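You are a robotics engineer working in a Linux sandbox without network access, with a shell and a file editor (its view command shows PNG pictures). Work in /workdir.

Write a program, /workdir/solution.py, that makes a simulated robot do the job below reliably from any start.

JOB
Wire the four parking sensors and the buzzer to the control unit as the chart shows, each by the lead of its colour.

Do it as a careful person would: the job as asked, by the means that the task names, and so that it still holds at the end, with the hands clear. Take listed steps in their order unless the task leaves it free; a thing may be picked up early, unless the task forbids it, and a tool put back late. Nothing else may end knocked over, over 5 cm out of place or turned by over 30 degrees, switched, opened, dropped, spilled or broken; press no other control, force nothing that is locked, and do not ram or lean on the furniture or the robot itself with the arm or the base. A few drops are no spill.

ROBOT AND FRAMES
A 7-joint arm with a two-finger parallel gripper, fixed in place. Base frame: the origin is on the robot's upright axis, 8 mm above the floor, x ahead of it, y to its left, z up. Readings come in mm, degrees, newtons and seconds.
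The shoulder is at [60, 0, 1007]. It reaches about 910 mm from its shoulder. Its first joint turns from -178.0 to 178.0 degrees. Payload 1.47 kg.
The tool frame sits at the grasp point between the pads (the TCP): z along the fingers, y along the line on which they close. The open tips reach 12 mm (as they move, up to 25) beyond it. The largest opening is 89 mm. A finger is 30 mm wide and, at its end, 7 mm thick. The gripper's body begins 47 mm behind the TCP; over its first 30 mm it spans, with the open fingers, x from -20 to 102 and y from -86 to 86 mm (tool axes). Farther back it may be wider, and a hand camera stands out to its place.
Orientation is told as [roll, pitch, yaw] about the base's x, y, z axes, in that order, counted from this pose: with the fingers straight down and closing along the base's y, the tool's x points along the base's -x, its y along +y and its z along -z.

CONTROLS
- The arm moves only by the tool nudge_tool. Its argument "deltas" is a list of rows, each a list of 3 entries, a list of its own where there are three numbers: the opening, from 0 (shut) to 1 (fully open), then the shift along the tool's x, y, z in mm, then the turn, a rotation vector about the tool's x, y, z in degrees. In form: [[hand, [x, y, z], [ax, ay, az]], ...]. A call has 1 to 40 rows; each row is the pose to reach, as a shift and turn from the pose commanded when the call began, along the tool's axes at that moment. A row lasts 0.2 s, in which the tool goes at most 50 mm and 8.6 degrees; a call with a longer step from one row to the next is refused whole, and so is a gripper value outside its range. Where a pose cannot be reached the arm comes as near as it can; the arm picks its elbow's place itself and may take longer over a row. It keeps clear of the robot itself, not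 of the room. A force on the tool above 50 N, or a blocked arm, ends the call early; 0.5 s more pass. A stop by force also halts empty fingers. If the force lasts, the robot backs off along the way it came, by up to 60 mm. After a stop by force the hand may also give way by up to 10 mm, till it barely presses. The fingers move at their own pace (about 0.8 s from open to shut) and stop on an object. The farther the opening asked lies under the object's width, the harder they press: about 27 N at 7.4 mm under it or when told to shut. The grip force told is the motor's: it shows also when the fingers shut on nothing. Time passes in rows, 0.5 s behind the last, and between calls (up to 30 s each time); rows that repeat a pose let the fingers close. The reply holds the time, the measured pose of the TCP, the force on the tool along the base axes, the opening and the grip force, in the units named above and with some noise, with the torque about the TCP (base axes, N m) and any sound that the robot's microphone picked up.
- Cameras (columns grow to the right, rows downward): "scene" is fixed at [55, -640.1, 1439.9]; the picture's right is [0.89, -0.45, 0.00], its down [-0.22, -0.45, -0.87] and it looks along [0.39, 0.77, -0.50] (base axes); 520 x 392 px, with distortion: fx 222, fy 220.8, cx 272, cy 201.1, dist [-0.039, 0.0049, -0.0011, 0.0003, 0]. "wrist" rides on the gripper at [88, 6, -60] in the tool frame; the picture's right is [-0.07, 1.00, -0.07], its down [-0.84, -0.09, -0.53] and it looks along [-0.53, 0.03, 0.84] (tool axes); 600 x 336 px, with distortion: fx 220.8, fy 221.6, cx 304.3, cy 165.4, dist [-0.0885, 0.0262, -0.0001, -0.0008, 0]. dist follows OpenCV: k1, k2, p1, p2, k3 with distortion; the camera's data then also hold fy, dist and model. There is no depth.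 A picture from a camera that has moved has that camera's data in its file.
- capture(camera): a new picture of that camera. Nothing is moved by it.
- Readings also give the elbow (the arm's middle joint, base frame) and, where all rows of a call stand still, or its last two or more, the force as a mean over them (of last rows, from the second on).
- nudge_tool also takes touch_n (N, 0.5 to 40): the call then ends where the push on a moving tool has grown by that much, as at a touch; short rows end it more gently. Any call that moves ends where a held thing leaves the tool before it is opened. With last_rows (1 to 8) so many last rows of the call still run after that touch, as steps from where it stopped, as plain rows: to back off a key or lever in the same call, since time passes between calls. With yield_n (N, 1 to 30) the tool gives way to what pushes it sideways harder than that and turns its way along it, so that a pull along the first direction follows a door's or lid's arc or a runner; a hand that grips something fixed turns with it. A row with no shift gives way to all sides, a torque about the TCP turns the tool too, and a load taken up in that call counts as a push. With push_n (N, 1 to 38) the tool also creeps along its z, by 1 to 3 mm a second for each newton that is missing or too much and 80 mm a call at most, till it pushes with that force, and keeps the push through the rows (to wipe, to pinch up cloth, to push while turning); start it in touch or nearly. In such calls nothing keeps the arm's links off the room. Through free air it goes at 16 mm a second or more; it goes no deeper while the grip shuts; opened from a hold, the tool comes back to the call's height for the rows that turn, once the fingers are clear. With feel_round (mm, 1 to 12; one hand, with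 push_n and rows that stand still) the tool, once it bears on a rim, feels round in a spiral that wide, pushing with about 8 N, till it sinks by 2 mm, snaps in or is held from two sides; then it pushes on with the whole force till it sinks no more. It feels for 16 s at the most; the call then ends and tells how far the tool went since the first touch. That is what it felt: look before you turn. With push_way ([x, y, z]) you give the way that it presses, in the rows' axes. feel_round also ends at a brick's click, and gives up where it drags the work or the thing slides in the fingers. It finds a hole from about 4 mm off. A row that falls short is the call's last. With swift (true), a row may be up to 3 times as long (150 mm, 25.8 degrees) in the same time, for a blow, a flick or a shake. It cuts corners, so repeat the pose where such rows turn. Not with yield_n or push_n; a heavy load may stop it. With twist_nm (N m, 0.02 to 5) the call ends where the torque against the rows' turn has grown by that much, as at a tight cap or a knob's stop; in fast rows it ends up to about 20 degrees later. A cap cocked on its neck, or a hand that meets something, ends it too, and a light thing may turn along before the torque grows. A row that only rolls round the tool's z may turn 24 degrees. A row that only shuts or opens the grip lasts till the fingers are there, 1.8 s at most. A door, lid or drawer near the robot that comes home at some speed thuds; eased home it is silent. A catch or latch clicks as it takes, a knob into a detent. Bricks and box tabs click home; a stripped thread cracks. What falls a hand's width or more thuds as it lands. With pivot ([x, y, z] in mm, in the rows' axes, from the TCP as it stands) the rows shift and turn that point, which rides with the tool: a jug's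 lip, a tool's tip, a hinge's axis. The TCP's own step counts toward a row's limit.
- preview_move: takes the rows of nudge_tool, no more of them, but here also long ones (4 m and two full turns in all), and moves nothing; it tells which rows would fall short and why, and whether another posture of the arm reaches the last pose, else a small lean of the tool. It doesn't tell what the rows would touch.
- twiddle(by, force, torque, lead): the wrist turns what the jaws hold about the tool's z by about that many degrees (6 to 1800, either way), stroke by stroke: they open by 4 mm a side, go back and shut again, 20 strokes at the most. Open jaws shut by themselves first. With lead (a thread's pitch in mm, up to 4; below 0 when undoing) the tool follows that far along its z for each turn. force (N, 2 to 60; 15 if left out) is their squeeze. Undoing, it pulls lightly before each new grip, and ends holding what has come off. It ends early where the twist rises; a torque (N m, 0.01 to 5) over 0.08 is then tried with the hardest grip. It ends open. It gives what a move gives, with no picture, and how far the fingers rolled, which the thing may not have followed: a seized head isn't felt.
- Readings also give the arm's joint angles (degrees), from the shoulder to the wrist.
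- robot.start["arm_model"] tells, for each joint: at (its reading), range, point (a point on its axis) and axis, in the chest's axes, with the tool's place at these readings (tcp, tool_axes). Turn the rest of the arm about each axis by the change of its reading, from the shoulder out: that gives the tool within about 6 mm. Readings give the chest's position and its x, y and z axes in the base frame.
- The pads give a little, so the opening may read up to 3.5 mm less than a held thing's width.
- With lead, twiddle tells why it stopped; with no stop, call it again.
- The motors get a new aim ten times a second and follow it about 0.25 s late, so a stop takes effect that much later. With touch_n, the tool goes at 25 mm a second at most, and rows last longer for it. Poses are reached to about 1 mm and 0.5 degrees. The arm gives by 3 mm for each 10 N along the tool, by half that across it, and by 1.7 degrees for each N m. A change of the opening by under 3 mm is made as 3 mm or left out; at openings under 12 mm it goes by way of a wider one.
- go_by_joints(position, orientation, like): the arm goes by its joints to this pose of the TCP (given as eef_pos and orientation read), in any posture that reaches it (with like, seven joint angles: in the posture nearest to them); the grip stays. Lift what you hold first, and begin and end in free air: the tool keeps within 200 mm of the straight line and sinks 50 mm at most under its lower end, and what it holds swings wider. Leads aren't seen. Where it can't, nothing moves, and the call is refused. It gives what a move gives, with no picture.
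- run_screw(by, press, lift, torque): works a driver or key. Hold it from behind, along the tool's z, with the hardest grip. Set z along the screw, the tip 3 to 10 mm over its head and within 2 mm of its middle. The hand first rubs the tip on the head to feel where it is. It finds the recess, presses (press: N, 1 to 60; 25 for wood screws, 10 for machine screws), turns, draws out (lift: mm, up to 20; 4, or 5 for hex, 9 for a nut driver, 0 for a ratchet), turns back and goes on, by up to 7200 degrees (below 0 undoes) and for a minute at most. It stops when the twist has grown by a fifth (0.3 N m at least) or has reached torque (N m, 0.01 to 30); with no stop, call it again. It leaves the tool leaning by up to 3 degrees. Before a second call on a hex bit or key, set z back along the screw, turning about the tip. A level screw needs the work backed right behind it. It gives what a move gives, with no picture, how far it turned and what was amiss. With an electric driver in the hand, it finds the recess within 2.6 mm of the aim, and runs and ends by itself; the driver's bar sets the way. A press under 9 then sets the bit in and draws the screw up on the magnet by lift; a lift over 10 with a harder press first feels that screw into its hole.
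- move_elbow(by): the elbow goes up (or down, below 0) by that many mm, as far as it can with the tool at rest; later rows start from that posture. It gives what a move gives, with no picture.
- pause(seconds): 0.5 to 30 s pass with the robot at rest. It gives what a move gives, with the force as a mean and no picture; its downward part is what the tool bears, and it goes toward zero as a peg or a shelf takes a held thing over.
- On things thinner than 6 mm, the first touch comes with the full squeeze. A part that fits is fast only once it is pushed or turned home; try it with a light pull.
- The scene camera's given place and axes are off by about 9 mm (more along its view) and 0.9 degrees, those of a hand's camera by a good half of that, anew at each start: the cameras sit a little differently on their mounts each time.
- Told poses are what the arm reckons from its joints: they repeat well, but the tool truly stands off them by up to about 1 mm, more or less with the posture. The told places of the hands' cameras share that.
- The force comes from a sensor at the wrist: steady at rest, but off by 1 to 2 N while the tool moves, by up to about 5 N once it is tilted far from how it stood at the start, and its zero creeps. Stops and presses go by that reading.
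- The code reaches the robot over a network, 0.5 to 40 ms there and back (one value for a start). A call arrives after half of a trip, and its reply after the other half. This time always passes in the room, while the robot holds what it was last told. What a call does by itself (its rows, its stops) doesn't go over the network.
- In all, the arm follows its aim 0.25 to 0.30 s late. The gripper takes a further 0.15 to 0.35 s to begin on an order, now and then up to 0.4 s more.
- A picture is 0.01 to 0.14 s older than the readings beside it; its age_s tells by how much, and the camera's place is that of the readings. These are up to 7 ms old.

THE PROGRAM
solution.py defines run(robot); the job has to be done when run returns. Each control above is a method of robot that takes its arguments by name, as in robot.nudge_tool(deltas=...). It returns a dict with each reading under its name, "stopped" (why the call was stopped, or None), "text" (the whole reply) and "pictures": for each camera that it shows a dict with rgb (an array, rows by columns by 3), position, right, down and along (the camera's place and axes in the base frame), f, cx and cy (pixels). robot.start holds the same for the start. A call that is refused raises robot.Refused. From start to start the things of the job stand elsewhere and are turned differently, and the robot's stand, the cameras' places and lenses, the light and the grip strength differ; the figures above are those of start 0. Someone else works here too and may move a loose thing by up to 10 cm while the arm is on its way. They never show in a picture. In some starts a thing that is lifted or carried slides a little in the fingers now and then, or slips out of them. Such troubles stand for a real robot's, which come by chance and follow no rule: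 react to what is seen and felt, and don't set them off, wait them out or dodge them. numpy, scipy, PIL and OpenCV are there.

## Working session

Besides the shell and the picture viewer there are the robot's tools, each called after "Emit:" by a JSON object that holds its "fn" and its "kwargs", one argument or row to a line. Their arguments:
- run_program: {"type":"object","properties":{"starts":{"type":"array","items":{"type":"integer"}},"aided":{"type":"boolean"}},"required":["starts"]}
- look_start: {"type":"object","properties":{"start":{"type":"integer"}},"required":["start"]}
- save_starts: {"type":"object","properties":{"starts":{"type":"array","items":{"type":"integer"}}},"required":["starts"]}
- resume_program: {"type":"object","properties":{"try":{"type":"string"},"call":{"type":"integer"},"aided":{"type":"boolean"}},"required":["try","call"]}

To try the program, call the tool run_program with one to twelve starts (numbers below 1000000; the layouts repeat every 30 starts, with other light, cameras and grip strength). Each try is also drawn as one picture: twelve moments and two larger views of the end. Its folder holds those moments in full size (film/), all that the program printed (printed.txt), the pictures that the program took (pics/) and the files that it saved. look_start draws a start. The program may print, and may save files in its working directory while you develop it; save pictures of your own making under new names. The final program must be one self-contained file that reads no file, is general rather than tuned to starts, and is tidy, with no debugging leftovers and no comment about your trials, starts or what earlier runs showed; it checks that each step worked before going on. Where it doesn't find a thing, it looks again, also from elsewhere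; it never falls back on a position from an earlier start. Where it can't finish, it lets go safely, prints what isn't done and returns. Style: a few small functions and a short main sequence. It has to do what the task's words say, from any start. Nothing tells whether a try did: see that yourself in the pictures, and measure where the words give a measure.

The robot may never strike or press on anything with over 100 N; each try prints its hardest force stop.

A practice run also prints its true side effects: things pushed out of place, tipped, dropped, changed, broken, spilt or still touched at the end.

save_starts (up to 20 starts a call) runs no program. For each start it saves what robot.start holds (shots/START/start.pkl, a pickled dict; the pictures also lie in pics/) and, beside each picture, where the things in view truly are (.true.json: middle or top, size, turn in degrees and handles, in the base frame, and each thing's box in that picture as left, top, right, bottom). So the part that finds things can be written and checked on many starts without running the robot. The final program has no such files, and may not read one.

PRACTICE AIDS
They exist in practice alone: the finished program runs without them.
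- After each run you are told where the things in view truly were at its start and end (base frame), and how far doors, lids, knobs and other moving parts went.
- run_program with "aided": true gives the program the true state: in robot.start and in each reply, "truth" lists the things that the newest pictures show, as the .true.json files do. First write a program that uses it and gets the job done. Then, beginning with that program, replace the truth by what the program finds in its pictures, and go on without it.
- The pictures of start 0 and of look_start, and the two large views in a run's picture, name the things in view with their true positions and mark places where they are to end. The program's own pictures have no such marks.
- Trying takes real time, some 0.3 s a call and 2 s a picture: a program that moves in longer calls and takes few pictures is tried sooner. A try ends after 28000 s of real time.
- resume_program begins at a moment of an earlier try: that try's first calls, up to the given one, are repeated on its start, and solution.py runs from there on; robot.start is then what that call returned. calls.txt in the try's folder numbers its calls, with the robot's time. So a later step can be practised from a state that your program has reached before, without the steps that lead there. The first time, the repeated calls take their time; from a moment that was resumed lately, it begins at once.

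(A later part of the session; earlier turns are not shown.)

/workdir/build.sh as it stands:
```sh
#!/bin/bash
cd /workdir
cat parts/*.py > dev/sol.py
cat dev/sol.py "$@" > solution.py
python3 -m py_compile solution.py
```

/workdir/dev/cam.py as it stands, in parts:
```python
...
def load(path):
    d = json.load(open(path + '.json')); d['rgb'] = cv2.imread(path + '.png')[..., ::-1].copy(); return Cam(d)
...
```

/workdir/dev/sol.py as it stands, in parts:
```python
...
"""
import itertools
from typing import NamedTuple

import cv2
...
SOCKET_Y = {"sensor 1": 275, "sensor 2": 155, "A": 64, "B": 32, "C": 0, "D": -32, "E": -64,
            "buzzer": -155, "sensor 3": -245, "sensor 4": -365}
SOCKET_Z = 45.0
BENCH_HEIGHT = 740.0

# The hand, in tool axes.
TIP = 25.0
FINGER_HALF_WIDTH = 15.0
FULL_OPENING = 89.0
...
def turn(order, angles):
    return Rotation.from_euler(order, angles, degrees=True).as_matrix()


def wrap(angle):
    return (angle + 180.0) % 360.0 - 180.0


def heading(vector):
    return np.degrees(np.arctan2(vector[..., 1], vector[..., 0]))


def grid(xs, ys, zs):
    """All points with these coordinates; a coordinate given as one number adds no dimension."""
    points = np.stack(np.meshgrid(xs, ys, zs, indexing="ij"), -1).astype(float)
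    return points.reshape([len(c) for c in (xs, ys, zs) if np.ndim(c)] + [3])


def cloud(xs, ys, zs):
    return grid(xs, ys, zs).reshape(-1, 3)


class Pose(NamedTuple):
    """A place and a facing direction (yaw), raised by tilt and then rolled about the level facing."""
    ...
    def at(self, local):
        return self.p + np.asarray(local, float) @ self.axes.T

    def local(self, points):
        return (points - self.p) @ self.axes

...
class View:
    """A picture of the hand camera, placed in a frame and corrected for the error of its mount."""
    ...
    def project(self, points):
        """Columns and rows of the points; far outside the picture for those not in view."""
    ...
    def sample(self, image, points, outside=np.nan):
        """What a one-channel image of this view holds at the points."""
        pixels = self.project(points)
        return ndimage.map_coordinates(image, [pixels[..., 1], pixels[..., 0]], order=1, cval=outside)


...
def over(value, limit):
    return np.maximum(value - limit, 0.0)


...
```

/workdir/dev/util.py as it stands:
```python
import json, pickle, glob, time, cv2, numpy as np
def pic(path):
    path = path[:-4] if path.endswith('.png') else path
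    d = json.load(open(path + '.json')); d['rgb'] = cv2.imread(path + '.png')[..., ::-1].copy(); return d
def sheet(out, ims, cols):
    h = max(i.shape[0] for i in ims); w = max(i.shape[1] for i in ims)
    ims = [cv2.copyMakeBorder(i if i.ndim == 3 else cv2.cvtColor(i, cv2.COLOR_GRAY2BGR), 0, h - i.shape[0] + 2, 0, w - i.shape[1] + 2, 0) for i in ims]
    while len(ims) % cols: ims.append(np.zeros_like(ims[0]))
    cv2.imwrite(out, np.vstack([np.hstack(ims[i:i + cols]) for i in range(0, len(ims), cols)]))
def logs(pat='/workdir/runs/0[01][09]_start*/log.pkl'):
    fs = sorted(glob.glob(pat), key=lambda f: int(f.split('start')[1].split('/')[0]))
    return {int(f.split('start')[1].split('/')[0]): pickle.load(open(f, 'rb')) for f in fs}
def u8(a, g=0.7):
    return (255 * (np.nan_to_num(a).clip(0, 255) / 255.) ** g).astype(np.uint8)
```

View /workdir/v/a.png

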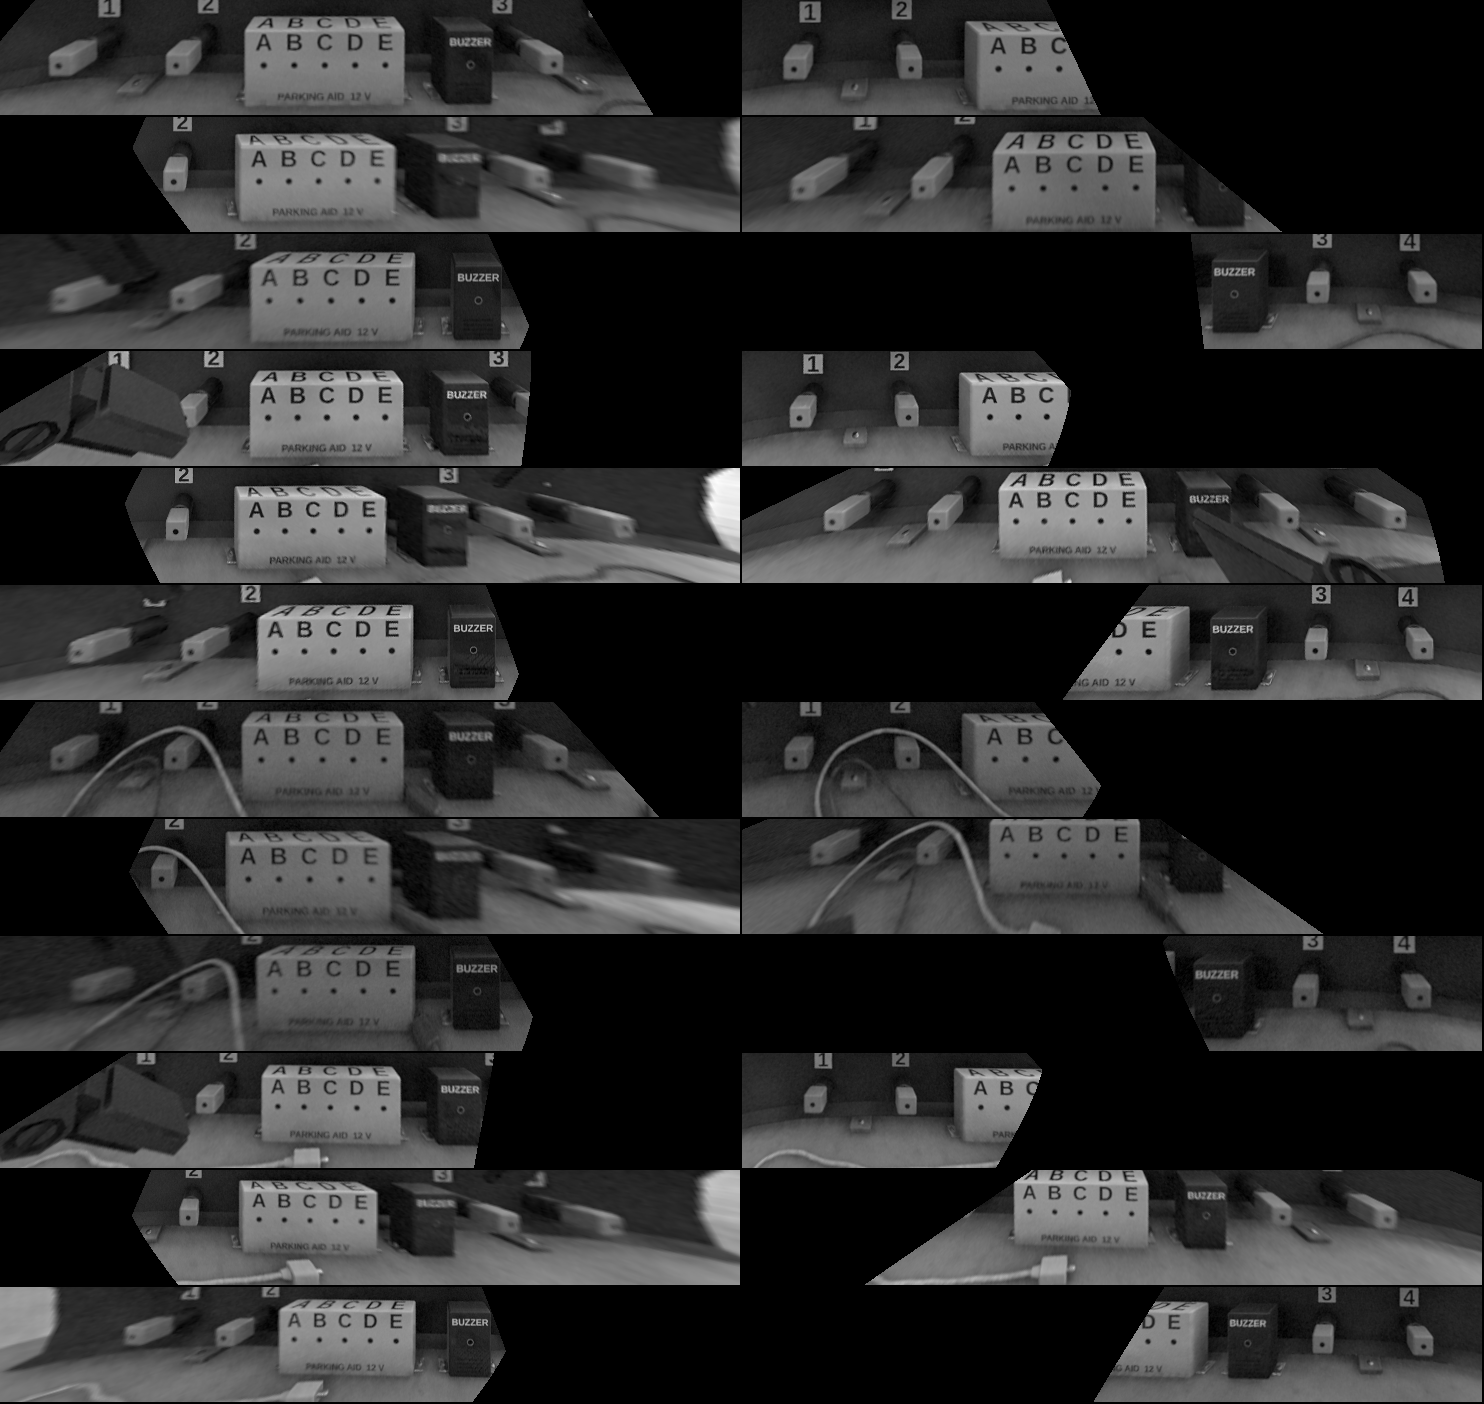

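```bash
cd /workdir && cat > parts/35_holes.py <<'EOF'

def hole_scores(view, centre, half_y, half_z, ringed=False):
    """Places on the upright plane round centre, and how much each looks like a socket's hole."""
    cell, margin = 0.5, 11
    places = centre + grid(0, *(np.arange(-half / cell - margin, half / cell + margin + 1) * cell
                                for half in (half_y, half_z)))
    radius = np.hypot(*np.mgrid[-margin:margin + 1, -margin:margin + 1]) * cell
    pattern = np.exp(-((radius - 3.2) / 1.1) ** 2) if ringed else np.tanh((radius - 2.6) / 1.2)
    face = view.sample(np.log(view.grey + 12), places)
    scores = cv2.matchTemplate(np.nan_to_num(face), pattern.astype(np.float32), cv2.TM_CCOEFF_NORMED)
    inner = np.s_[margin:-margin, margin:-margin]
    return places[inner], scores * ndimage.minimum_filter(np.isfinite(face), 2 * margin + 1)[inner]


def find_hole(view, guess, within, ringed=False):
    """The best hole near the guess: its place on the guess's plane, and its score."""
    places, scores = hole_scores(view, guess, within + 2, within + 2, ringed)
    i, j = np.unravel_index(scores[4:-4, 4:-4].argmax(), np.subtract(scores.shape, 8))
    peak = np.s_[i:i + 9, j:j + 9]
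    weights = over(scores[peak], scores[i + 4, j + 4] - 0.15)
    return np.average(places[peak].reshape(-1, 3), axis=0, weights=weights.ravel()), scores[i + 4, j + 4]


def find_unit(view):
    """Guesses at the holes A to E, from the best row of five holes near where they should be."""
    fits = []
    for x in range(-48, 49, 6):
        places, scores = hole_scores(view, np.array([x, 0, SOCKET_Z]), 130, 70)
        scores = ndimage.gaussian_filter(ndimage.maximum_filter(scores, (5, 11)), 2)
        row = np.array([scores[first:len(scores) - 256 + first] for first in range(0, 257, 64)])
        row = row.mean(axis=0) + row.min(axis=0)
        fits.append((row.max(), places[128:].reshape(-1, 3)[row.argmax()]))
    middle = max(fits, key=lambda fit: fit[0])[1]
    return {name: middle + SOCKET_Y[name] * Y for name in "ABCDE"}

EOF
./build.sh dev/h_survey.py
cat > dev/t7.py <<'EOF'
from util import *
from sol import *
np.set_printoptions(precision=1,suppress=True,linewidth=200)
L=logs(); ims=[]; names=list(SOCKET_Y); base=Pose(np.zeros(3),0.)
nom=np.array([[0,SOCKET_Y[n],45.] for n in names])
def adjust(fr,obs,sig):
    def unpack(x): return Pose(fr.p+x[:3],fr.yaw+x[3]),x[4:10],nom+x[10:].reshape(-1,3)
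    def res(x):
        f,m,h=unpack(x); r=[]
        for p,idx,px in obs: r.append((View(p,f,m).project(h[idx])-px).ravel()/0.4)
        return np.r_[np.concatenate(r),m/[4,4,5,.5,.5,.5],x[10:]/sig]
    o=least_squares(res,np.zeros(40),loss='soft_l1',f_scale=2.); n=sum(len(i) for _,i,_ in obs)*2
    return (*unpack(o.x),o.fun[:n]*0.4)
out={}
for s in L:
    t=time.time(); obs=[]; sc=[]
    E=[e for e in L[s] if e['tag']=='sock']; fr=Pose(*E[0]['frame'])
    for k in (0,2,3,4):
        v=View(E[k]['pic'],fr,np.zeros(6)); g=find_unit(v)
        hs=[find_hole(v,g[n],5) for n in 'ABCDE']; sc.append(min(h[1] for h in hs))
        obs.append((v.picture,[2,3,4,5,6],v.project(np.array([h[0] for h in hs]))))
    f,m,h,r=adjust(fr,obs,0.3)
    sc2=[]; d=[]
    for k,idx in ((1,[0,1,2,3]),(0,[1,7]),(2,[1]),(4,[7]),(5,[7,8,9])):
        v=View(E[k]['pic'],f,m)
        hs=[find_hole(v,nom[i],8,i==7) for i in idx]; sc2+=[h[1] for h in hs]; d+=[np.linalg.norm(h[0]-nom[i]) for h,i in zip(hs,idx)]
        ok=[j for j in range(len(idx)) if hs[j][1]>0.55]
        if ok: obs.append((v.picture,[idx[j] for j in ok],v.project(np.array([hs[j][0] for j in ok]))))
    f,m,h,r=adjust(f,obs,np.tile([.3,3,.3],10))
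    print(s,'dframe',fr.local(f.p),round(f.yaw-fr.yaw,1),'z',f.p[2].round(1),'mount',m,'rms %.2f'%r.std(),'min %.2f'%min(sc),(np.array(sc2)*100).astype(int),'y',h[:,1]-h[4,1],round(time.time()-t,1))
    out[s]=(f.p,f.yaw,m,h)
pickle.dump(out,open('cal.pkl','wb'))
EOF
cd dev && python3 t7.py
```

```text
0 dframe [ 8.4 -8.7 -9.7] 1.0 z 730.3 mount [-2.6 -1.4  1.2  0.2 -0.3 -0.5] rms 0.33 min 0.98 [98 98 98 99 98 81 98 81 85 98 97] y [ 275.3  154.9   63.9   31.9    0.   -31.9  -63.8 -155.  -244.6 -364.7] 20.7
1 dframe [19.9 10.4 -9.4] -0.2 z 730.6 mount [ 7.1  0.8  7.5 -0.5  0.2  0.1] rms 0.08 min 0.98 [99 99 99 99 98 83 97 85 86 98 98] y [ 275.4  155.5   64.2   32.1    0.   -32.   -64.1 -155.1 -245.2 -365.5] 24.9
2 dframe [-8.5 -0.4  9.3] -0.5 z 749.3 mount [-0.2 -6.2 -9.  -0.3 -0.4 -0. ] rms 0.08 min 0.97 [98 97 97 98 98 85 95 74  0 97 98] y [ 275.2  155.1   64.    32.1    0.   -32.   -64.  -154.9 -244.7 -364.7] 25.0
3 dframe [14.5 -6.7 -9. ] -0.1 z 731.0 mount [ 0.5  3.  -4.8 -0.  -0.7  0.2] rms 0.14 min 0.97 [98 96 98 97 47 75 96 67 73 98 97] y [ 275.8  155.4   64.3   32.2    0.   -32.   -64.1 -155.2 -245.3 -365.6] 18.7
4 dframe [-3.7  3.1  2. ] -0.2 z 742.0 mount [ 3.9 -3.4 10.   0.1  0.1  0. ] rms 0.16 min 0.98 [98 98 49 35  0 78 98  0 83 99 98] y [ 275.2  155.2   64.1   32.1    0.   -32.   -64.  -154.9 -244.8 -364.9] 18.2
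5 dframe [7.7 2.8 3.8] -0.2 z 743.8 mount [ 1.7  2.6  2.5 -0.5 -0.2  0.5] rms 0.23 min 0.97 [99 98 98 98 99 82 67  0 84 98 98] y [ 274.5  154.4   64.1   32.1    0.   -32.   -63.9 -154.5 -244.8 -364.8] 18.9
7 dframe [ 8.4 -0.6 -3.2] -0.5 z 736.8 mount [-1.7  2.1  6.4  0.3 -0.2 -0. ] rms 0.09 min 0.97 [98 99 98 99 97 79 99 82 78 98 98] y [ 275.4  155.3   64.1   32.1    0.   -32.1  -64.  -154.8 -244.9 -364.9] 17.2
8 dframe [ 7.6 -4.8  0.9] 0.0 z 740.9 mount [ 3.3  1.8  5.6 -0.  -0.2 -0.1] rms 0.06 min 0.96 [97 97 95 97 97 78 93  0 73 96 97] y [ 275.2  155.1   64.1   32.1    0.   -32.   -64.  -154.9 -245.  -365.1] 20.3
9 dframe [-4.8  4.2  9.8] -0.1 z 749.8 mount [-0.6  1.6 -1.4  0.4  0.2  0. ] rms 0.08 min 0.98 [97 96 97 97 98 86  0 75  0 97 98] y [ 274.8  154.8   63.9   32.     0.   -31.9  -63.9 -154.7 -245.3 -365.1] 15.6
12 dframe [18.4  2.5  1.1] 0.5 z 741.1 mount [ 5.3  5.7  8.7 -0.7  0.3 -0.5] rms 0.10 min 0.98 [97 96 97 96 94 75 31 76  0 98 98] y [ 275.1  155.1   64.1   32.1    0.   -32.   -64.1 -155.1 -244.8 -365.2] 19.6
15 dframe [ 7.2 -1.4 -8.9] 0.4 z 731.1 mount [-2.7 -0.3 -2.2  0.1  0.1 -0.1] rms 0.11 min 0.98 [98 99 99 99 98 84 97 83 84 98 98] y [ 274.9  155.    64.    32.1    0.   -32.   -63.9 -154.7 -244.9 -364.9] 17.5
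18 dframe [15.7  3.3  1.4] -0.2 z 741.4 mount [ 3.5  5.7  6.7 -0.1  0.   0.1] rms 0.09 min 0.98 [98 98 98 98 97 74 97 84 81 98 98] y [ 275.7  155.4   64.1   32.     0.   -32.1  -64.2 -155.1 -245.  -365.3] 21.9
23 dframe [ 5.1 -1.7 -1.4] 1.3 z 738.6 mount [-6.1  0.1  7.3 -0.2  0.2 -0.5] rms 0.10 min 0.98 [98 98 99 98 98 79 97  0 88 98 98] y [ 274.9  154.9   64.    32.     0.   -32.   -64.1 -155.1 -245.2 -365.1] 19.0
26 dframe [ 27.6 -12.3  -5.7] -1.5 z 734.3 mount [ -0.7   2.5 -13.7  -0.3  -0.4   0. ] rms 0.07 min 0.98 [99 98 98 98 98 83 98 78 77 98 99] y [ 275.   155.    64.    32.     0.   -32.   -64.1 -155.  -245.  -365. ] 24.0
29 dframe [11.8  2.9  2.8] 0.2 z 742.8 mount [-3.3  4.8  4.5 -0.2  0.4  0.2] rms 0.20 min 0.99 [99 98 99 98 98 81 97 80 86 99 98] y [ 275.3  155.5   64.1   32.1    0.   -32.   -64.  -154.8 -245.3 -365.3] 20.3
```

```bash
cd /workdir
cat > dev/t8.py <<'EOF'
from util import *
from sol import *
L=logs(); cal=pickle.load(open('cal.pkl','rb')); ims=[]
for s in L:
    for e in L[s]:
        if e['tag']!='over': continue
        f=Pose(*cal[s][:2]); v=View(e['pic'],f,cal[s][2])
        P=grid(np.arange(60,-400,-2.),np.arange(490,-490,-2.),7)
        im=np.dstack([u8(v.sample(v.rgb[...,k],P),1) for k in (2,1,0)]).copy()
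        cv2.putText(im,str(s),(4,14),0,.5,(0,255,255)); ims.append(im)
sheet('/workdir/v/a.png',ims,3)
EOF
cd dev && python3 t8.py
```

```text
(no output)
```

View /workdir/v/a.png

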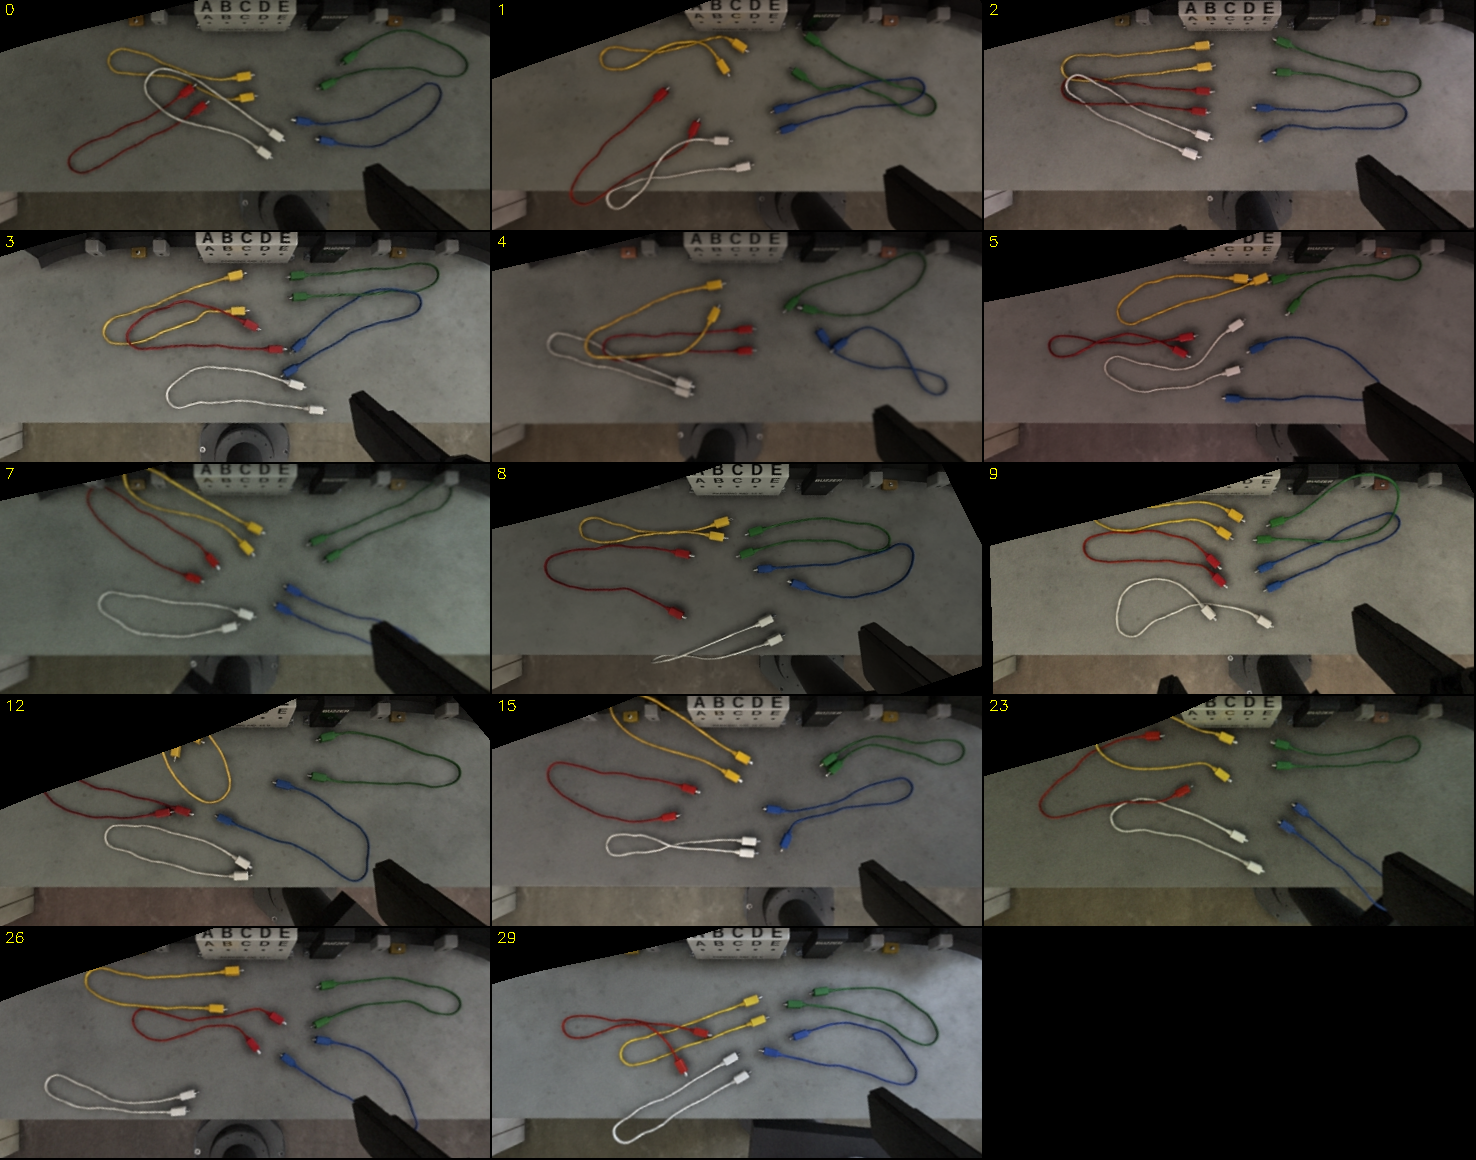

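```bash
cd /workdir && cat > dev/t9.py <<'EOF'
from util import *
L=logs(); ims=[]
def g(s,tag,k): return u8([e for e in L[s] if e['tag']==tag][k]['pic']['rgb'][...,::-1].astype(float),0.8)
sheet('/workdir/v/a.png',[g(12,'sock',0),g(12,'sock',1),g(18,'sock',4),g(23,'sock',1),g(5,'scan',0),g(15,'scan',1),g(4,'scan',0),g(7,'sock',1)],2)
EOF
cd dev && python3 t9.py
```

```text
(no output)
```

View /workdir/v/a.png

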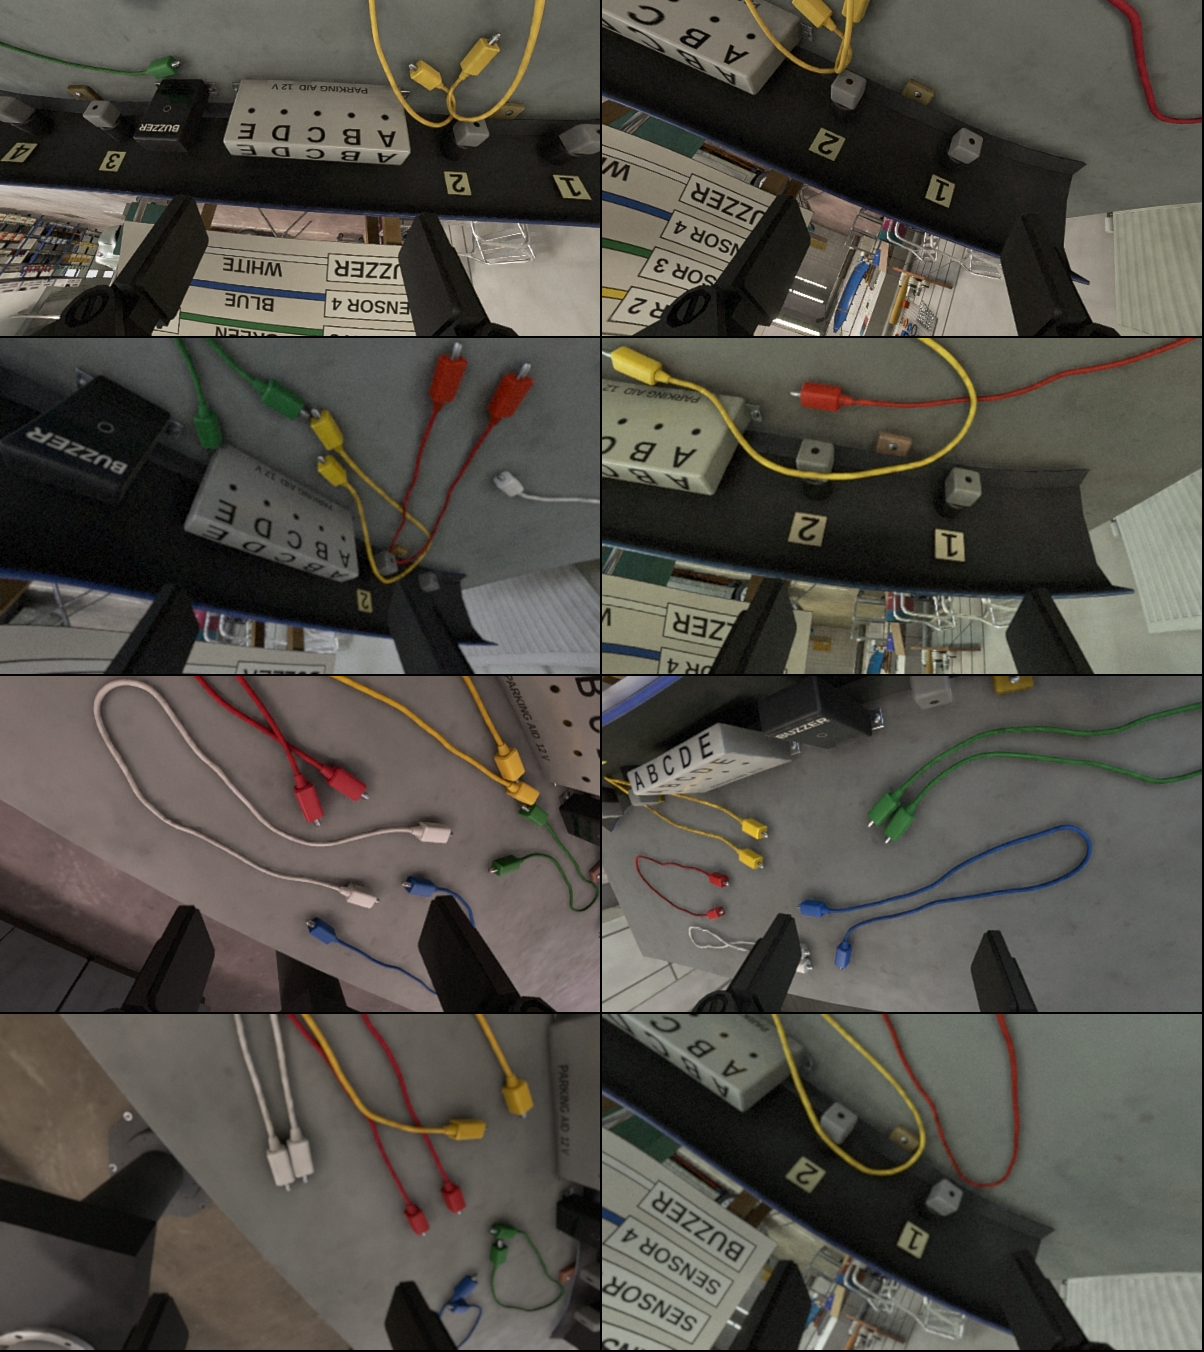

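```bash
cd /workdir && cat > dev/t10.py <<'EOF'
from util import *
from sol import *
np.set_printoptions(precision=2,suppress=True,linewidth=200)
L=logs(); cal=pickle.load(open('cal.pkl','rb')); D={}; T=[]
for s in L:
    for e in L[s]:
        if e['tag'] not in('over','scan'): continue
        f=Pose(*cal[s][:2]); v=View(e['pic'],f,cal[s][2])
        P=cloud(np.arange(-310,-20,10.),np.arange(-400,400,10.),0)
        sm=cv2.medianBlur(e['pic']['rgb'],41).astype(np.float32)
        tb=np.array([v.sample(sm[...,k],P) for k in range(3)]).T; tab=np.nanmedian(tb,0)
        ch=tb/tab; ch=(ch.max(1)-ch.min(1))
        T.append(np.r_[tab.mean(),np.nanpercentile(tb.mean(1),[10,99])/tab.mean(),np.nanpercentile(ch,99)])
        for t in e['truth']:
            if 'plug' not in t['name']: continue
            c=f.local(np.array(t['centre']))
            if np.linalg.norm(c-v.p)>480: continue
            for nm,z in(('top',7),('mid',-5)):
                col=np.array([v.sample(v.rgb[...,k],c[None]+z*Z)[0] for k in range(3)])
                loc=np.array([v.sample(sm[...,k],c[None]+z*Z)[0] for k in range(3)])
                if np.isfinite(col).all() and loc.mean()>0.6*tab.mean(): 
                    r=col/tab; D.setdefault((t['name'],nm),[]).append(np.r_[r,r.max()-r.min(),np.degrees(np.arctan2((r[1]-r[2])*.866,r[0]-(r[1]+r[2])/2)),col.mean()/loc.mean()])
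for k in sorted(D): print(k,len(D[k]),*np.percentile(D[k],[2,10,50,90,98],axis=0).T)
print(np.percentile(T,[0,10,50,90,100],axis=0).T)
print([t for t in L[0][-1]['truth'] if 'plug' in t['name']][0])
EOF
cd dev && python3 t10.py
```

```text
('blue plug', 'mid') 144 [0.1  0.14 0.35 0.51 0.68] [0.25 0.32 0.59 0.78 0.92] [0.58 0.69 1.17 1.53 1.66] [0.45 0.54 0.83 1.04 1.18] [-141.   -139.57 -136.84 -134.21 -132.7 ] [0.37 0.5  0.95 1.17 1.29]
('blue plug', 'top') 145 [0.23 0.27 0.4  0.64 0.9 ] [0.5  0.55 0.65 0.86 1.1 ] [1.03 1.1  1.27 1.58 1.77] [0.65 0.71 0.86 1.05 1.19] [-140.16 -138.54 -136.52 -133.71 -132.51] [0.72 0.81 1.01 1.16 1.28]
('green plug', 'mid') 81 [0.12 0.2  0.39 0.54 0.63] [0.33 0.47 0.82 1.08 1.1 ] [0.11 0.2  0.43 0.63 0.7 ] [0.17 0.22 0.38 0.54 0.59] [113.58 117.14 122.24 129.84 151.03] [0.26 0.4  0.72 1.04 1.15]
('green plug', 'top') 79 [0.31 0.36 0.44 0.58 0.77] [0.75 0.8  0.89 1.07 1.15] [0.32 0.37 0.48 0.64 0.89] [0.33 0.37 0.45 0.55 0.6 ] [117.75 118.83 123.31 132.   141.91] [0.61 0.68 0.83 1.08 1.15]
('red plug', 'mid') 121 [0.75 0.98 1.34 1.55 1.67] [0.08 0.14 0.27 0.39 0.5 ] [0.06 0.14 0.28 0.42 0.52] [0.62 0.85 1.03 1.27 1.38] [-4.97 -3.75 -0.79  3.28  6.31] [0.41 0.56 0.84 1.13 1.26]
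('red plug', 'top') 124 [1.18 1.25 1.39 1.6  1.73] [0.19 0.21 0.29 0.38 0.44] [0.13 0.21 0.3  0.41 0.47] [0.86 0.93 1.1  1.34 1.46] [-4.39 -3.76 -1.05  3.46  6.1 ] [0.67 0.74 0.88 1.09 1.24]
('white plug', 'mid') 186 [0.99 1.65 2.01 2.41 2.56] [0.98 1.62 1.97 2.41 2.55] [0.96 1.66 2.   2.43 2.64] [0.01 0.02 0.05 0.12 0.21] [-147.41 -124.    -76.24   34.73   98.57] [0.96 1.22 1.99 2.46 2.6 ]
('white plug', 'top') 183 [1.73 1.84 2.03 2.47 2.6 ] [1.71 1.81 2.   2.48 2.63] [1.71 1.82 2.06 2.52 2.72] [0.01 0.03 0.06 0.12 0.18] [-151.87 -125.37  -87.83    7.65   97.87] [1.14 1.29 1.99 2.45 2.7 ]
('yellow plug', 'mid') 158 [1.13 1.22 1.82 2.32 2.6 ] [0.83 0.91 1.48 1.87 2.13] [0.1  0.16 0.41 0.62 0.69] [0.91 1.02 1.37 1.88 2.05] [39.95 42.22 45.02 49.28 50.77] [0.86 0.98 1.5  1.96 2.14]
('yellow plug', 'top') 153 [1.63 1.75 1.99 2.35 2.47] [1.27 1.41 1.59 1.9  2.04] [0.22 0.33 0.42 0.6  0.66] [1.14 1.28 1.56 1.91 2.08] [42.73 44.13 45.83 49.38 50.65] [1.11 1.28 1.66 2.03 2.13]
[[ 63.09  68.26  83.3  105.31 118.42]
 [  0.1    0.22   0.75   0.88   0.92]
 [  1.1    1.16   1.24   1.36   1.65]
 [  0.1    0.17   0.33   0.53   0.86]]
{'name': 'green plug', 'centre': [547.0, 18.0, 739.0], 'size': [15.0, 15.0, 46.0], 'yaw': -90.0, 'tilt': 90, 'foot_top_z': [732.0, 747.0]}
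```

```bash
cd /workdir && wc -l runs/00[3-6]*/printed.txt && cut -c1-150 runs/006_start0/printed.txt | head -60
```

```text
   29 runs/003_start0/printed.txt
   49 runs/004_start0/printed.txt
   88 runs/005_start0/printed.txt
   30 runs/006_start0/printed.txt
  196 total
joints 0.8s 1.4 [430.1, 128.2, 1049.9] [0.2, -0.1, -6.9] F [-0.2, 0.3, 0.3] T [-0.05, -0.02, 0.0] open 88.9 0.0 [32.5, -17.5, -11.6, 120.8, -3.4, 76.2
chest axes: [[1.0, -0.0001, 0.0], [0.0001, 1.0, 0.0], [0.0, 0.0, 1.0]]
joints 3.4s 8.0 [429.8, 130.3, 1050.4] [0.1, 0.0, 50.2] F [-0.1, 0.3, 0.1] T [-0.04, -0.01, 0.0] open 88.9 0.1 [7.3, -17.1, 10.4, 120.5, 3.2, 76.5, 14
chest axes: [[1.0, 0.0, 0.0], [0.0, 1.0, 0.0], [0.0, 0.0, 1.0]]
joints 1.6s 10.4 [547.0, 10.3, 860.3] [-0.1, -15.1, 104.8] F [-0.3, 0.5, 0.1] T [-0.08, -0.03, 0.0] open 88.9 0.0 [-13.0, 14.5, 9.1, 117.4, 14.9, 54.1
chest axes: [[1.0, -0.0001, 0.0], [0.0001, 1.0, 0.0], [0.0, 0.0, 1.0]]
preview 0.1s {'stopped': None, 'text': 'every row is in reach', 'every row is in reach': '', 'pictures': {}}
preview 0.1s {'stopped': None, 'text': 'every row is in reach', 'every row is in reach': '', 'pictures': {}}
preview 0.4s {'stopped': None, 'text': 'would fall short: row 3, 4 (row 3: joint 7 at its end (1 is at the shoulder); short by 117.0 mm and 24.0 degre
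 11.8 [547.1, 9.7, 809.9] [0.0, -15.0, 105.0] F [-0.3, 0.4, 0.0] T [-0.06, -0.04, -0.01] open 26.5 0.1 [-12.5, 19.9, 8.9, 119.2, 15.3, 47.0, 60.0] Non
 15.4 [589.2, 244.7, 809.3] [25.8, -13.5, -13.5] F [-0.3, 0.7, 0.4] T [-0.12, -0.03, -0.06] open 26.5 0.1 [19.7, 24.4, 6.3, 121.2, 49.7, 12.6, 168.6] 
[217.1, 62.0, 1252.1]
elbow 17.1 [589.1, 245.6, 809.3] [25.7, -13.3, -13.2] F [0.0, 0.7, 0.0] T [-0.09, 0.0, -0.03] open 26.5 0.1 [70.1, 36.3, -50.6, 117.2, 82.4, 36.2, 152
[166.0, 173.8, 1224.1]
elbow 18.1 [589.4, 244.4, 809.0] [25.6, -13.3, -13.3] F [-0.1, 0.9, 0.2] T [-0.12, 0.0, -0.04] open 26.5 0.1 [78.4, 44.5, -62.1, 117.0, 89.4, 45.2, 15
[149.9, 209.1, 1198.9]
 19.0 [609.5, 243.2, 799.6] [25.6, -13.8, -13.2] F [-0.3, 0.6, 0.3] T [-0.1, -0.03, -0.04] open 26.5 0.1 [74.1, 47.4, -59.8, 113.0, 90.3, 45.8, 151.3]
[168.1, 212.0, 1186.1]
 19.7 [589.8, 245.1, 810.3] [25.6, -13.9, -13.4] F [0.0, 0.6, 0.1] T [-0.09, 0.02, -0.03] open 26.5 0.1 [78.9, 44.5, -62.3, 117.2, 89.8, 44.6, 151.4] 
[148.8, 210.1, 1198.9]
elbow 21.0 [589.7, 245.4, 810.3] [25.5, -13.9, -13.2] F [-0.1, 0.4, 0.0] T [-0.04, -0.01, -0.01] open 26.5 0.0 [51.4, 27.6, -27.8, 118.4, 70.6, 23.8, 
[190.0, 123.1, 1245.1]
joints 3.4s 27.5 [590.3, 245.2, 809.7] [0.1, -15.2, -7.1] F [0.0, 0.3, 0.1] T [-0.04, 0.0, -0.01] open 26.5 0.0 [34.3, 26.7, -8.3, 113.7, -10.1, 27.7,
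chest axes: [[1.0, 0.0, 0.0], [0.0, 1.0, 0.0], [0.0, 0.0, 1.0]]
joints 0.9s 28.6 [630.2, 239.8, 800.0] [-0.1, -15.0, -6.9] F [0.4, 0.5, 0.0] T [-0.08, 0.07, -0.02] open 26.5 0.0 [27.9, 32.9, -3.9, 104.9, -11.6, 30.
chest axes: [[1.0, 0.0, 0.0], [0.0, 1.0, 0.0], [0.0, 0.0, 1.0]]
joints 2.0s 32.2 [665.6, 272.5, 801.0] [-39.4, -9.7, 85.7] F [-1.4, 2.0, 0.1] T [-0.09, -0.02, -0.08] open 26.5 0.0 [15.3, 50.1, 30.6, 90.1, 89.6, -35
stopped: the force on the tool passed its limit at 70 N (the readings are from after the stop); the commanded pose is now the measured one
joints 2.2s 36.4 [429.6, 129.3, 1050.8] [0.1, -0.1, -7.0] F [-0.1, 0.8, 0.1] T [-0.12, -0.01, 0.0] open 27.6 0.1 [30.1, -17.4, -9.3, 120.7, -2.8, 76.3
stops so far: 1, the hardest at 70 N
```

```bash
cd /workdir && grep -v '^chest' runs/005_start0/printed.txt | sed -E 's/ T \[[^]]*\]//; s/\[([-0-9.]+, ){6}[-0-9.]+\]//' | cut -c1-130 | sed -n 8,62p
```

```text
1 0 pos -12.0 1.0 -0.1 F 0.5 0.7 -0.9 [0.1, -18.1, -6.5] 14.8 {} stopped in row 5: the force on the tool 
STOP stopped in row 5: the force on the tool changed by as much as was asked; the commanded pose now lies on the row's line, as fa
2 0 pos -12.5 1.9 0.8 F 0.2 0.4 -0.6 [0.1, -18.0, -6.5] 14.8 {} stopped in row 5: the force on the tool 
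STOP stopped in row 5: the force on the tool changed by as much as was asked; the commanded pose now lies on the row's line, as fa
3 0 pos -12.4 2.9 -0.5 F -1.0 0.7 -0.1 [-0.4, -17.8, -6.9] 14.8 {} stopped in row 5: the force on the tool 
STOP stopped in row 4: the force on the tool changed by as much as was asked; the commanded pose now lies on the row's line, as fa
0 -3 pos -13.2 -0.2 -2.5 F -0.1 -0.0 0.6 [0.1, -18.0, -6.6] 14.8 {} stopped in row 4: the force on the tool 
STOP stopped in row 5: the force on the tool changed by as much as was asked; the commanded pose now lies on the row's line, as fa
0 -2 pos -13.1 0.0 -1.9 F -0.5 0.6 -0.1 [0.1, -18.0, -6.5] 14.8 {} stopped in row 5: the force on the tool 
STOP stopped in row 5: the force on the tool changed by as much as was asked; the commanded pose now lies on the row's line, as fa
0 -1 pos -12.4 0.1 -1.2 F -0.9 0.5 -0.5 [0.1, -18.0, -6.5] 14.8 {} stopped in row 5: the force on the tool 
STOP stopped in row 5: the force on the tool changed by as much as was asked; the commanded pose now lies on the row's line, as fa
0 1 pos -12.3 0.0 0.8 F 0.6 0.6 -0.7 [0.1, -18.0, -6.5] 14.8 {} stopped in row 5: the force on the tool 
STOP stopped in row 5: the force on the tool changed by as much as was asked; the commanded pose now lies on the row's line, as fa
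0 2 pos -12.5 0.1 1.3 F 0.5 1.4 -0.8 [0.1, -18.0, -7.0] 14.8 {} stopped in row 5: the force on the tool 
STOP stopped in row 4: the force on the tool changed by as much as was asked; the commanded pose now lies on the row's line, as fa
0 3 pos -13.6 0.5 4.1 F -0.7 0.6 0.0 [-0.5, -18.3, -6.3] 14.8 {} stopped in row 4: the force on the tool 
STOP stopped in row 5: the force on the tool changed by as much as was asked; the commanded pose now lies on the row's line, as fa
0 0 pos -12.0 0.1 -0.2 F 0.4 1.1 -1.3 [0.2, -18.0, -6.5] 14.8 {} stopped in row 5: the force on the tool 
push -14 pos -14.7 -1.0 -0.2 F -0.1 0.4 -0.4 [0.2, -18.0, -7.0] 14.8 {} 
push -13 pos -13.6 -1.2 0.6 F -0.1 -0.0 -0.3 [0.2, -18.0, -7.0] 14.8 {} 
push -12 pos -12.8 -1.0 0.5 F -1.5 -0.4 -0.3 [0.2, -17.9, -7.0] 14.8 {} 
push -11 pos -12.7 -0.9 0.6 F -2.6 -0.1 -0.1 [0.2, -17.9, -7.0] 14.8 {} 
push -10 pos -11.8 -0.1 0.3 F -4.3 -0.3 0.4 [0.1, -17.8, -7.0] 14.8 {} 
push -9 pos -11.5 0.0 0.2 F -5.8 0.0 1.0 [0.2, -17.7, -6.9] 14.8 {} 
push -8 pos -11.2 0.0 0.1 F -6.3 -0.1 1.3 [0.2, -17.7, -6.9] 14.8 {} 
push -7 pos -10.7 0.3 0.0 F -7.5 0.1 1.8 [0.2, -17.6, -6.8] 14.8 {} 
push -6 pos -9.9 0.9 0.1 F -8.9 0.0 2.3 [0.1, -17.6, -6.8] 14.8 {} 
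push -5 pos -9.8 0.9 0.1 F -10.0 -0.2 3.0 [0.1, -17.5, -6.8] 14.8 {} 
push -4 pos -9.3 0.8 0.1 F -12.0 -0.2 3.8 [-0.2, -17.4, -6.5] 14.8 {} 
push -3 pos -8.6 1.2 0.1 F -14.6 -1.4 4.9 [-0.2, -17.3, -6.5] 14.8 {} 
push -2 pos -8.6 1.2 0.1 F -15.8 -1.7 5.5 [-0.3, -17.2, -6.5] 14.8 {} 
push -1 pos -8.2 1.2 0.1 F -17.2 -1.7 5.9 [-0.3, -17.2, -6.5] 14.8 {} 
push 0 pos -8.1 1.2 0.2 F -18.0 -1.8 6.2 [-0.3, -17.1, -6.5] 14.8 {} 
push 1 pos -5.8 0.9 0.5 F -17.0 -1.8 6.0 [-0.3, -17.2, -6.5] 14.8 {} 
push 2 pos -4.9 1.1 0.4 F -16.1 -1.2 5.5 [-0.2, -17.2, -6.5] 14.8 {'heard': 'snap'} 
push 3 pos -4.1 1.0 0.3 F -16.2 -1.3 5.5 [-0.2, -17.2, -6.5] 14.8 {} 
push 4 pos -3.9 0.9 0.3 F -17.6 -1.5 6.0 [-0.3, -17.2, -6.5] 14.8 {} 
push 5 pos -3.8 0.9 0.3 F -20.1 -1.6 6.8 [-0.3, -17.1, -6.4] 14.8 {} 
push 6 pos -3.7 0.9 0.3 F -22.1 -2.2 6.5 [-0.4, -16.8, -6.4] 14.8 {} 
push 7 pos -3.4 0.8 0.2 F -23.9 -2.1 7.0 [-0.4, -16.7, -6.3] 14.8 {} 
push 8 pos -3.3 0.9 0.2 F -26.8 -3.1 8.5 [-0.5, -16.4, -6.3] 14.8 {} 
clock: 85.9
eef_pos: [643.0, 143.6, 800.5]
orientation: [-0.5, -16.4, -6.3]
wrist_force: [-27.0, -0.1, 8.6]
mean force: [-26.99, -0.01, 8.48]
torque: [-0.09, 0.34, -0.05]
opening: 14.8
gripper_force: 26.4
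joint angles: 
elbow: [241.1, 53.9, 1237.1]
joints allow a turn about the tool's z of: [360.0, -50.0]
[{'name': 'yellow lead', 'centre': [618.0, 284.0, 742.0], 'corners': [[624.0, 378.0, 734.0], [539.0, 202.0, 739.0], [635.0, 144.0,
pull 8 pos -3.2 0.9 0.2 F -26.8 -3.1 8.5 [-0.5, -16.4, -6.3] 14.8 {} 
```

```bash
cd /workdir && python3 - <<'EOF'
import re
p='parts/00_head.py'; s=open(p).read()
s=s.replace("import itertools\n","import itertools\nfrom functools import cached_property\n")
s=s.replace("BENCH_HEIGHT = 740.0\n","""BENCH_HEIGHT = 740.0

# The coloured leads: hue, and the saturation at their edges. The fifth lead is white.
TINTS = {"red": (-1, 0.46), "yellow": (46, 0.50), "green": (123, 0.26), "blue": (-137, 0.39)}
""")
open(p,'w').write(s)
EOF
cat > parts/10_view.py <<'EOF'
# ---------------------------------------------------------------- pictures

def tint_masks(rgb):
    """For each lead colour, how much each pixel has it (0 to 1). The background of rgb is about 1."""
    hue = heading(rgb @ np.array([[1, 0], [-0.5, 0.866], [-0.5, -0.866]]))
    saturation = np.ptp(rgb, axis=-1) / np.maximum(rgb.max(axis=-1), 0.5)
    return {colour: (0.75 * saturation / edge - 0.25).clip(0, 1) * ((28 - abs(wrap(hue - own))) / 10).clip(0, 1)
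            for colour, (own, edge) in TINTS.items()}


class View:
    """A picture of the hand camera, placed in a frame and corrected for the error of its mount."""

    def __init__(self, picture, frame, mount, fingers=()):
        self.picture = picture
        self.fingers = fingers
        axes = frame.axes.T @ np.array([picture[k] for k in ("right", "down", "along")], float).T
        self.p = frame.local(np.array(picture["position"], float)) + axes @ mount[:3]
        self.axes = axes @ turn("xyz", mount[3:])

    @cached_property
    def grey(self):
        return self.picture["rgb"].mean(axis=2, dtype=np.float32)

    @cached_property
    def masks(self):
        """For each lead, and for any of them, how surely a pixel shows it."""
        rgb = cv2.GaussianBlur(self.picture["rgb"].astype(np.float32), (0, 0), 0.6)
        table = self.colours(cloud(range(-320, -10, 10), range(-450, 451, 10), 0))
        table = np.median(table[table.sum(axis=1) > 0.5 * np.nanpercentile(table.sum(axis=1), 80)], axis=0)
        masks = tint_masks(rgb / table)
        sheen = (cv2.medianBlur(self.grey.astype(np.uint8), 71) / table.mean()).clip(0.85, 1.45)
        masks["white"] = (2 * (rgb / table).min(axis=2) / sheen - 2.3).clip(0, 1)
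        masks["any"] = sum(masks.values()).clip(0, 1)
        return masks

    @cached_property
    def hidden(self):
        """Not a number where the fingers are in the way, zero elsewhere."""
        image = np.zeros_like(self.grey)
        for corners in self.fingers:
            cv2.fillConvexPoly(image, cv2.convexHull(self.project(corners, cull=False).astype(np.int32)), np.nan)
        return image

    def project(self, points, cull=True):
        """Columns and rows of the points. Culled points that are not in view lie far outside."""
        q = (points - self.p) @ self.axes
        depth = np.maximum(q[..., 2], 1.0)
        x, y = q[..., 0] / depth, q[..., 1] / depth
        k1, k2, p1, p2, k3 = self.picture["dist"]
        r2 = np.minimum(x * x + y * y, 3.5)
        gain = 1 + r2 * (k1 + r2 * (k2 + r2 * k3))
        u = x * gain + 2 * p1 * x * y + p2 * (r2 + 2 * x * x)
        v = y * gain + 2 * p2 * x * y + p1 * (r2 + 2 * y * y)
        pixels = np.stack([u * self.picture["f"] + self.picture["cx"],
                           v * self.picture["fy"] + self.picture["cy"]], -1)
        return np.where((cull & ((q[..., 2] < 1) | (r2 == 3.5)))[..., None], -1000.0, pixels)

    def sample(self, image, points):
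        """What a one-channel image of this view holds at the points; not a number outside it."""
        pixels = self.project(points)
        return ndimage.map_coordinates(image, [pixels[..., 1], pixels[..., 0]], order=1, cval=np.nan)

    def colours(self, points):
        rgb = self.picture["rgb"].astype(np.float32)
        return np.stack([self.sample(rgb[..., channel], points) for channel in range(3)], -1)


def presence(views, colour, points):
    """How surely the points are of that colour in all the views that see them."""
    return np.nan_to_num(np.fmin.reduce([view.sample(view.masks[colour] + view.hidden, points) for view in views]))


EOF
./build.sh dev/h_survey.py
cat > dev/t11.py <<'EOF'
from util import *
from sol import *
np.set_printoptions(precision=0,suppress=True,linewidth=200)
L=logs(); cal=pickle.load(open('cal.pkl','rb'))
for s in L:
    V=[View(e['pic'],Pose(*cal[s][:2]),cal[s][2]) for e in L[s] if e['tag']=='chart']; out=[]
    for c in ('red','blue'):
        ends=[]
        for v in V:
            rgb=v.picture['rgb'].astype(float); m=tint_masks(rgb/np.median(rgb[100:200,250:350].reshape(-1,3),0))[c]>0.5
            paper=cv2.medianBlur(v.grey.astype(np.uint8),31)>0.75*np.median(v.grey[100:200,250:350])
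            lab,n=ndimage.label(m&paper); k=np.bincount(lab.ravel())[1:].argmax()+1
            P=np.argwhere(lab==k)[:,::-1].astype(float); c0=P.mean(0); u=np.linalg.svd(P-c0,full_matrices=False)[2][0]; u*=np.sign(u[0]); t=(P-c0)@u
            ends.append([c0+u*t.min(),c0+u*t.max()])
        for j in (0,1):
            o=least_squares(lambda p:np.concatenate([v.project(p)-e[j] for v,e in zip(V,ends)]),[150,0,270.]); out.append(o.x)
    print(s,*out)
EOF
cd dev && python3 t11.py
```

```text
0 [ 183. -160.  330.] [182.  20. 330.] [362. -96. 303.] [10624957.   484554. -1588677.]
1 [ 181. -159.  330.] [180.  22. 331.] [10282377. -1464190. -1103103.] [10404175.   769069. -2609500.]
2 [ 178. -158.  331.] [178.  23. 331.] [ 135. -155.  209.] [140.  22. 205.]
3 [ 182. -160.  330.] [179.  22. 332.] [ 139. -158.  207.] [137.  20. 209.]
4 [ 181. -158.  330.] [185.  21. 329.] [193.  -9. 363.] [  3.  42. 375.]
5 [ 179. -158.  331.] [181.  23. 331.] [ 140. -157.  207.] [140.  22. 207.]
7 [ 180. -157.  331.] [181.  21. 331.] [ 137. -156.  208.] [143.  21. 204.]
8 [ 178. -157.  331.] [184.  22. 330.] [ 142. -159.  205.] [138.  22. 207.]
9 [ 178. -158.  331.] [177.  21. 331.] [ 136. -157.  208.] [137.  21. 209.]
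12 [ 178. -158.  331.] [183.  22. 330.] [ 137. -158.  208.] [139.  21. 206.]
15 [ 177. -157.  332.] [182.  22. 331.] [ 138. -157.  207.] [140.  21. 206.]
18 [ 178. -158.  332.] [181.  21. 331.] [ 142. -160.  205.] [143.  21. 204.]
23 [ 180. -159.  331.] [181.  22. 331.] [ 140. -159.  206.] [144.  21. 203.]
26 [ 182. -159.  330.] [181.  21. 330.] [ 140. -158.  206.] [143.  22. 204.]
29 [ 178. -156.  331.] [176.  22. 332.] [-131.  -87.  359.] [-80. -32. 320.]
```

```bash
cd /workdir && cat > dev/t12.py <<'EOF'
from util import *
from sol import *
L=logs(); cal=pickle.load(open('cal.pkl','rb')); ims=[]
C=Pose(np.array([180,-68,331.]),0,-18)
for s in (0,4,7,18):
    for e in L[s]:
        if e['tag']!='chart': continue
        v=View(e['pic'],Pose(*cal[s][:2]),cal[s][2])
        ims.append(u8(v.colours(C.at(grid(0,np.arange(270,-180,-1.),np.arange(30,-210,-1.)))).transpose(1,0,2)[...,::-1],0.8))
sheet('/workdir/v/a.png',ims,2)
EOF
cd dev && python3 t12.py
```

```text
(no output)
```

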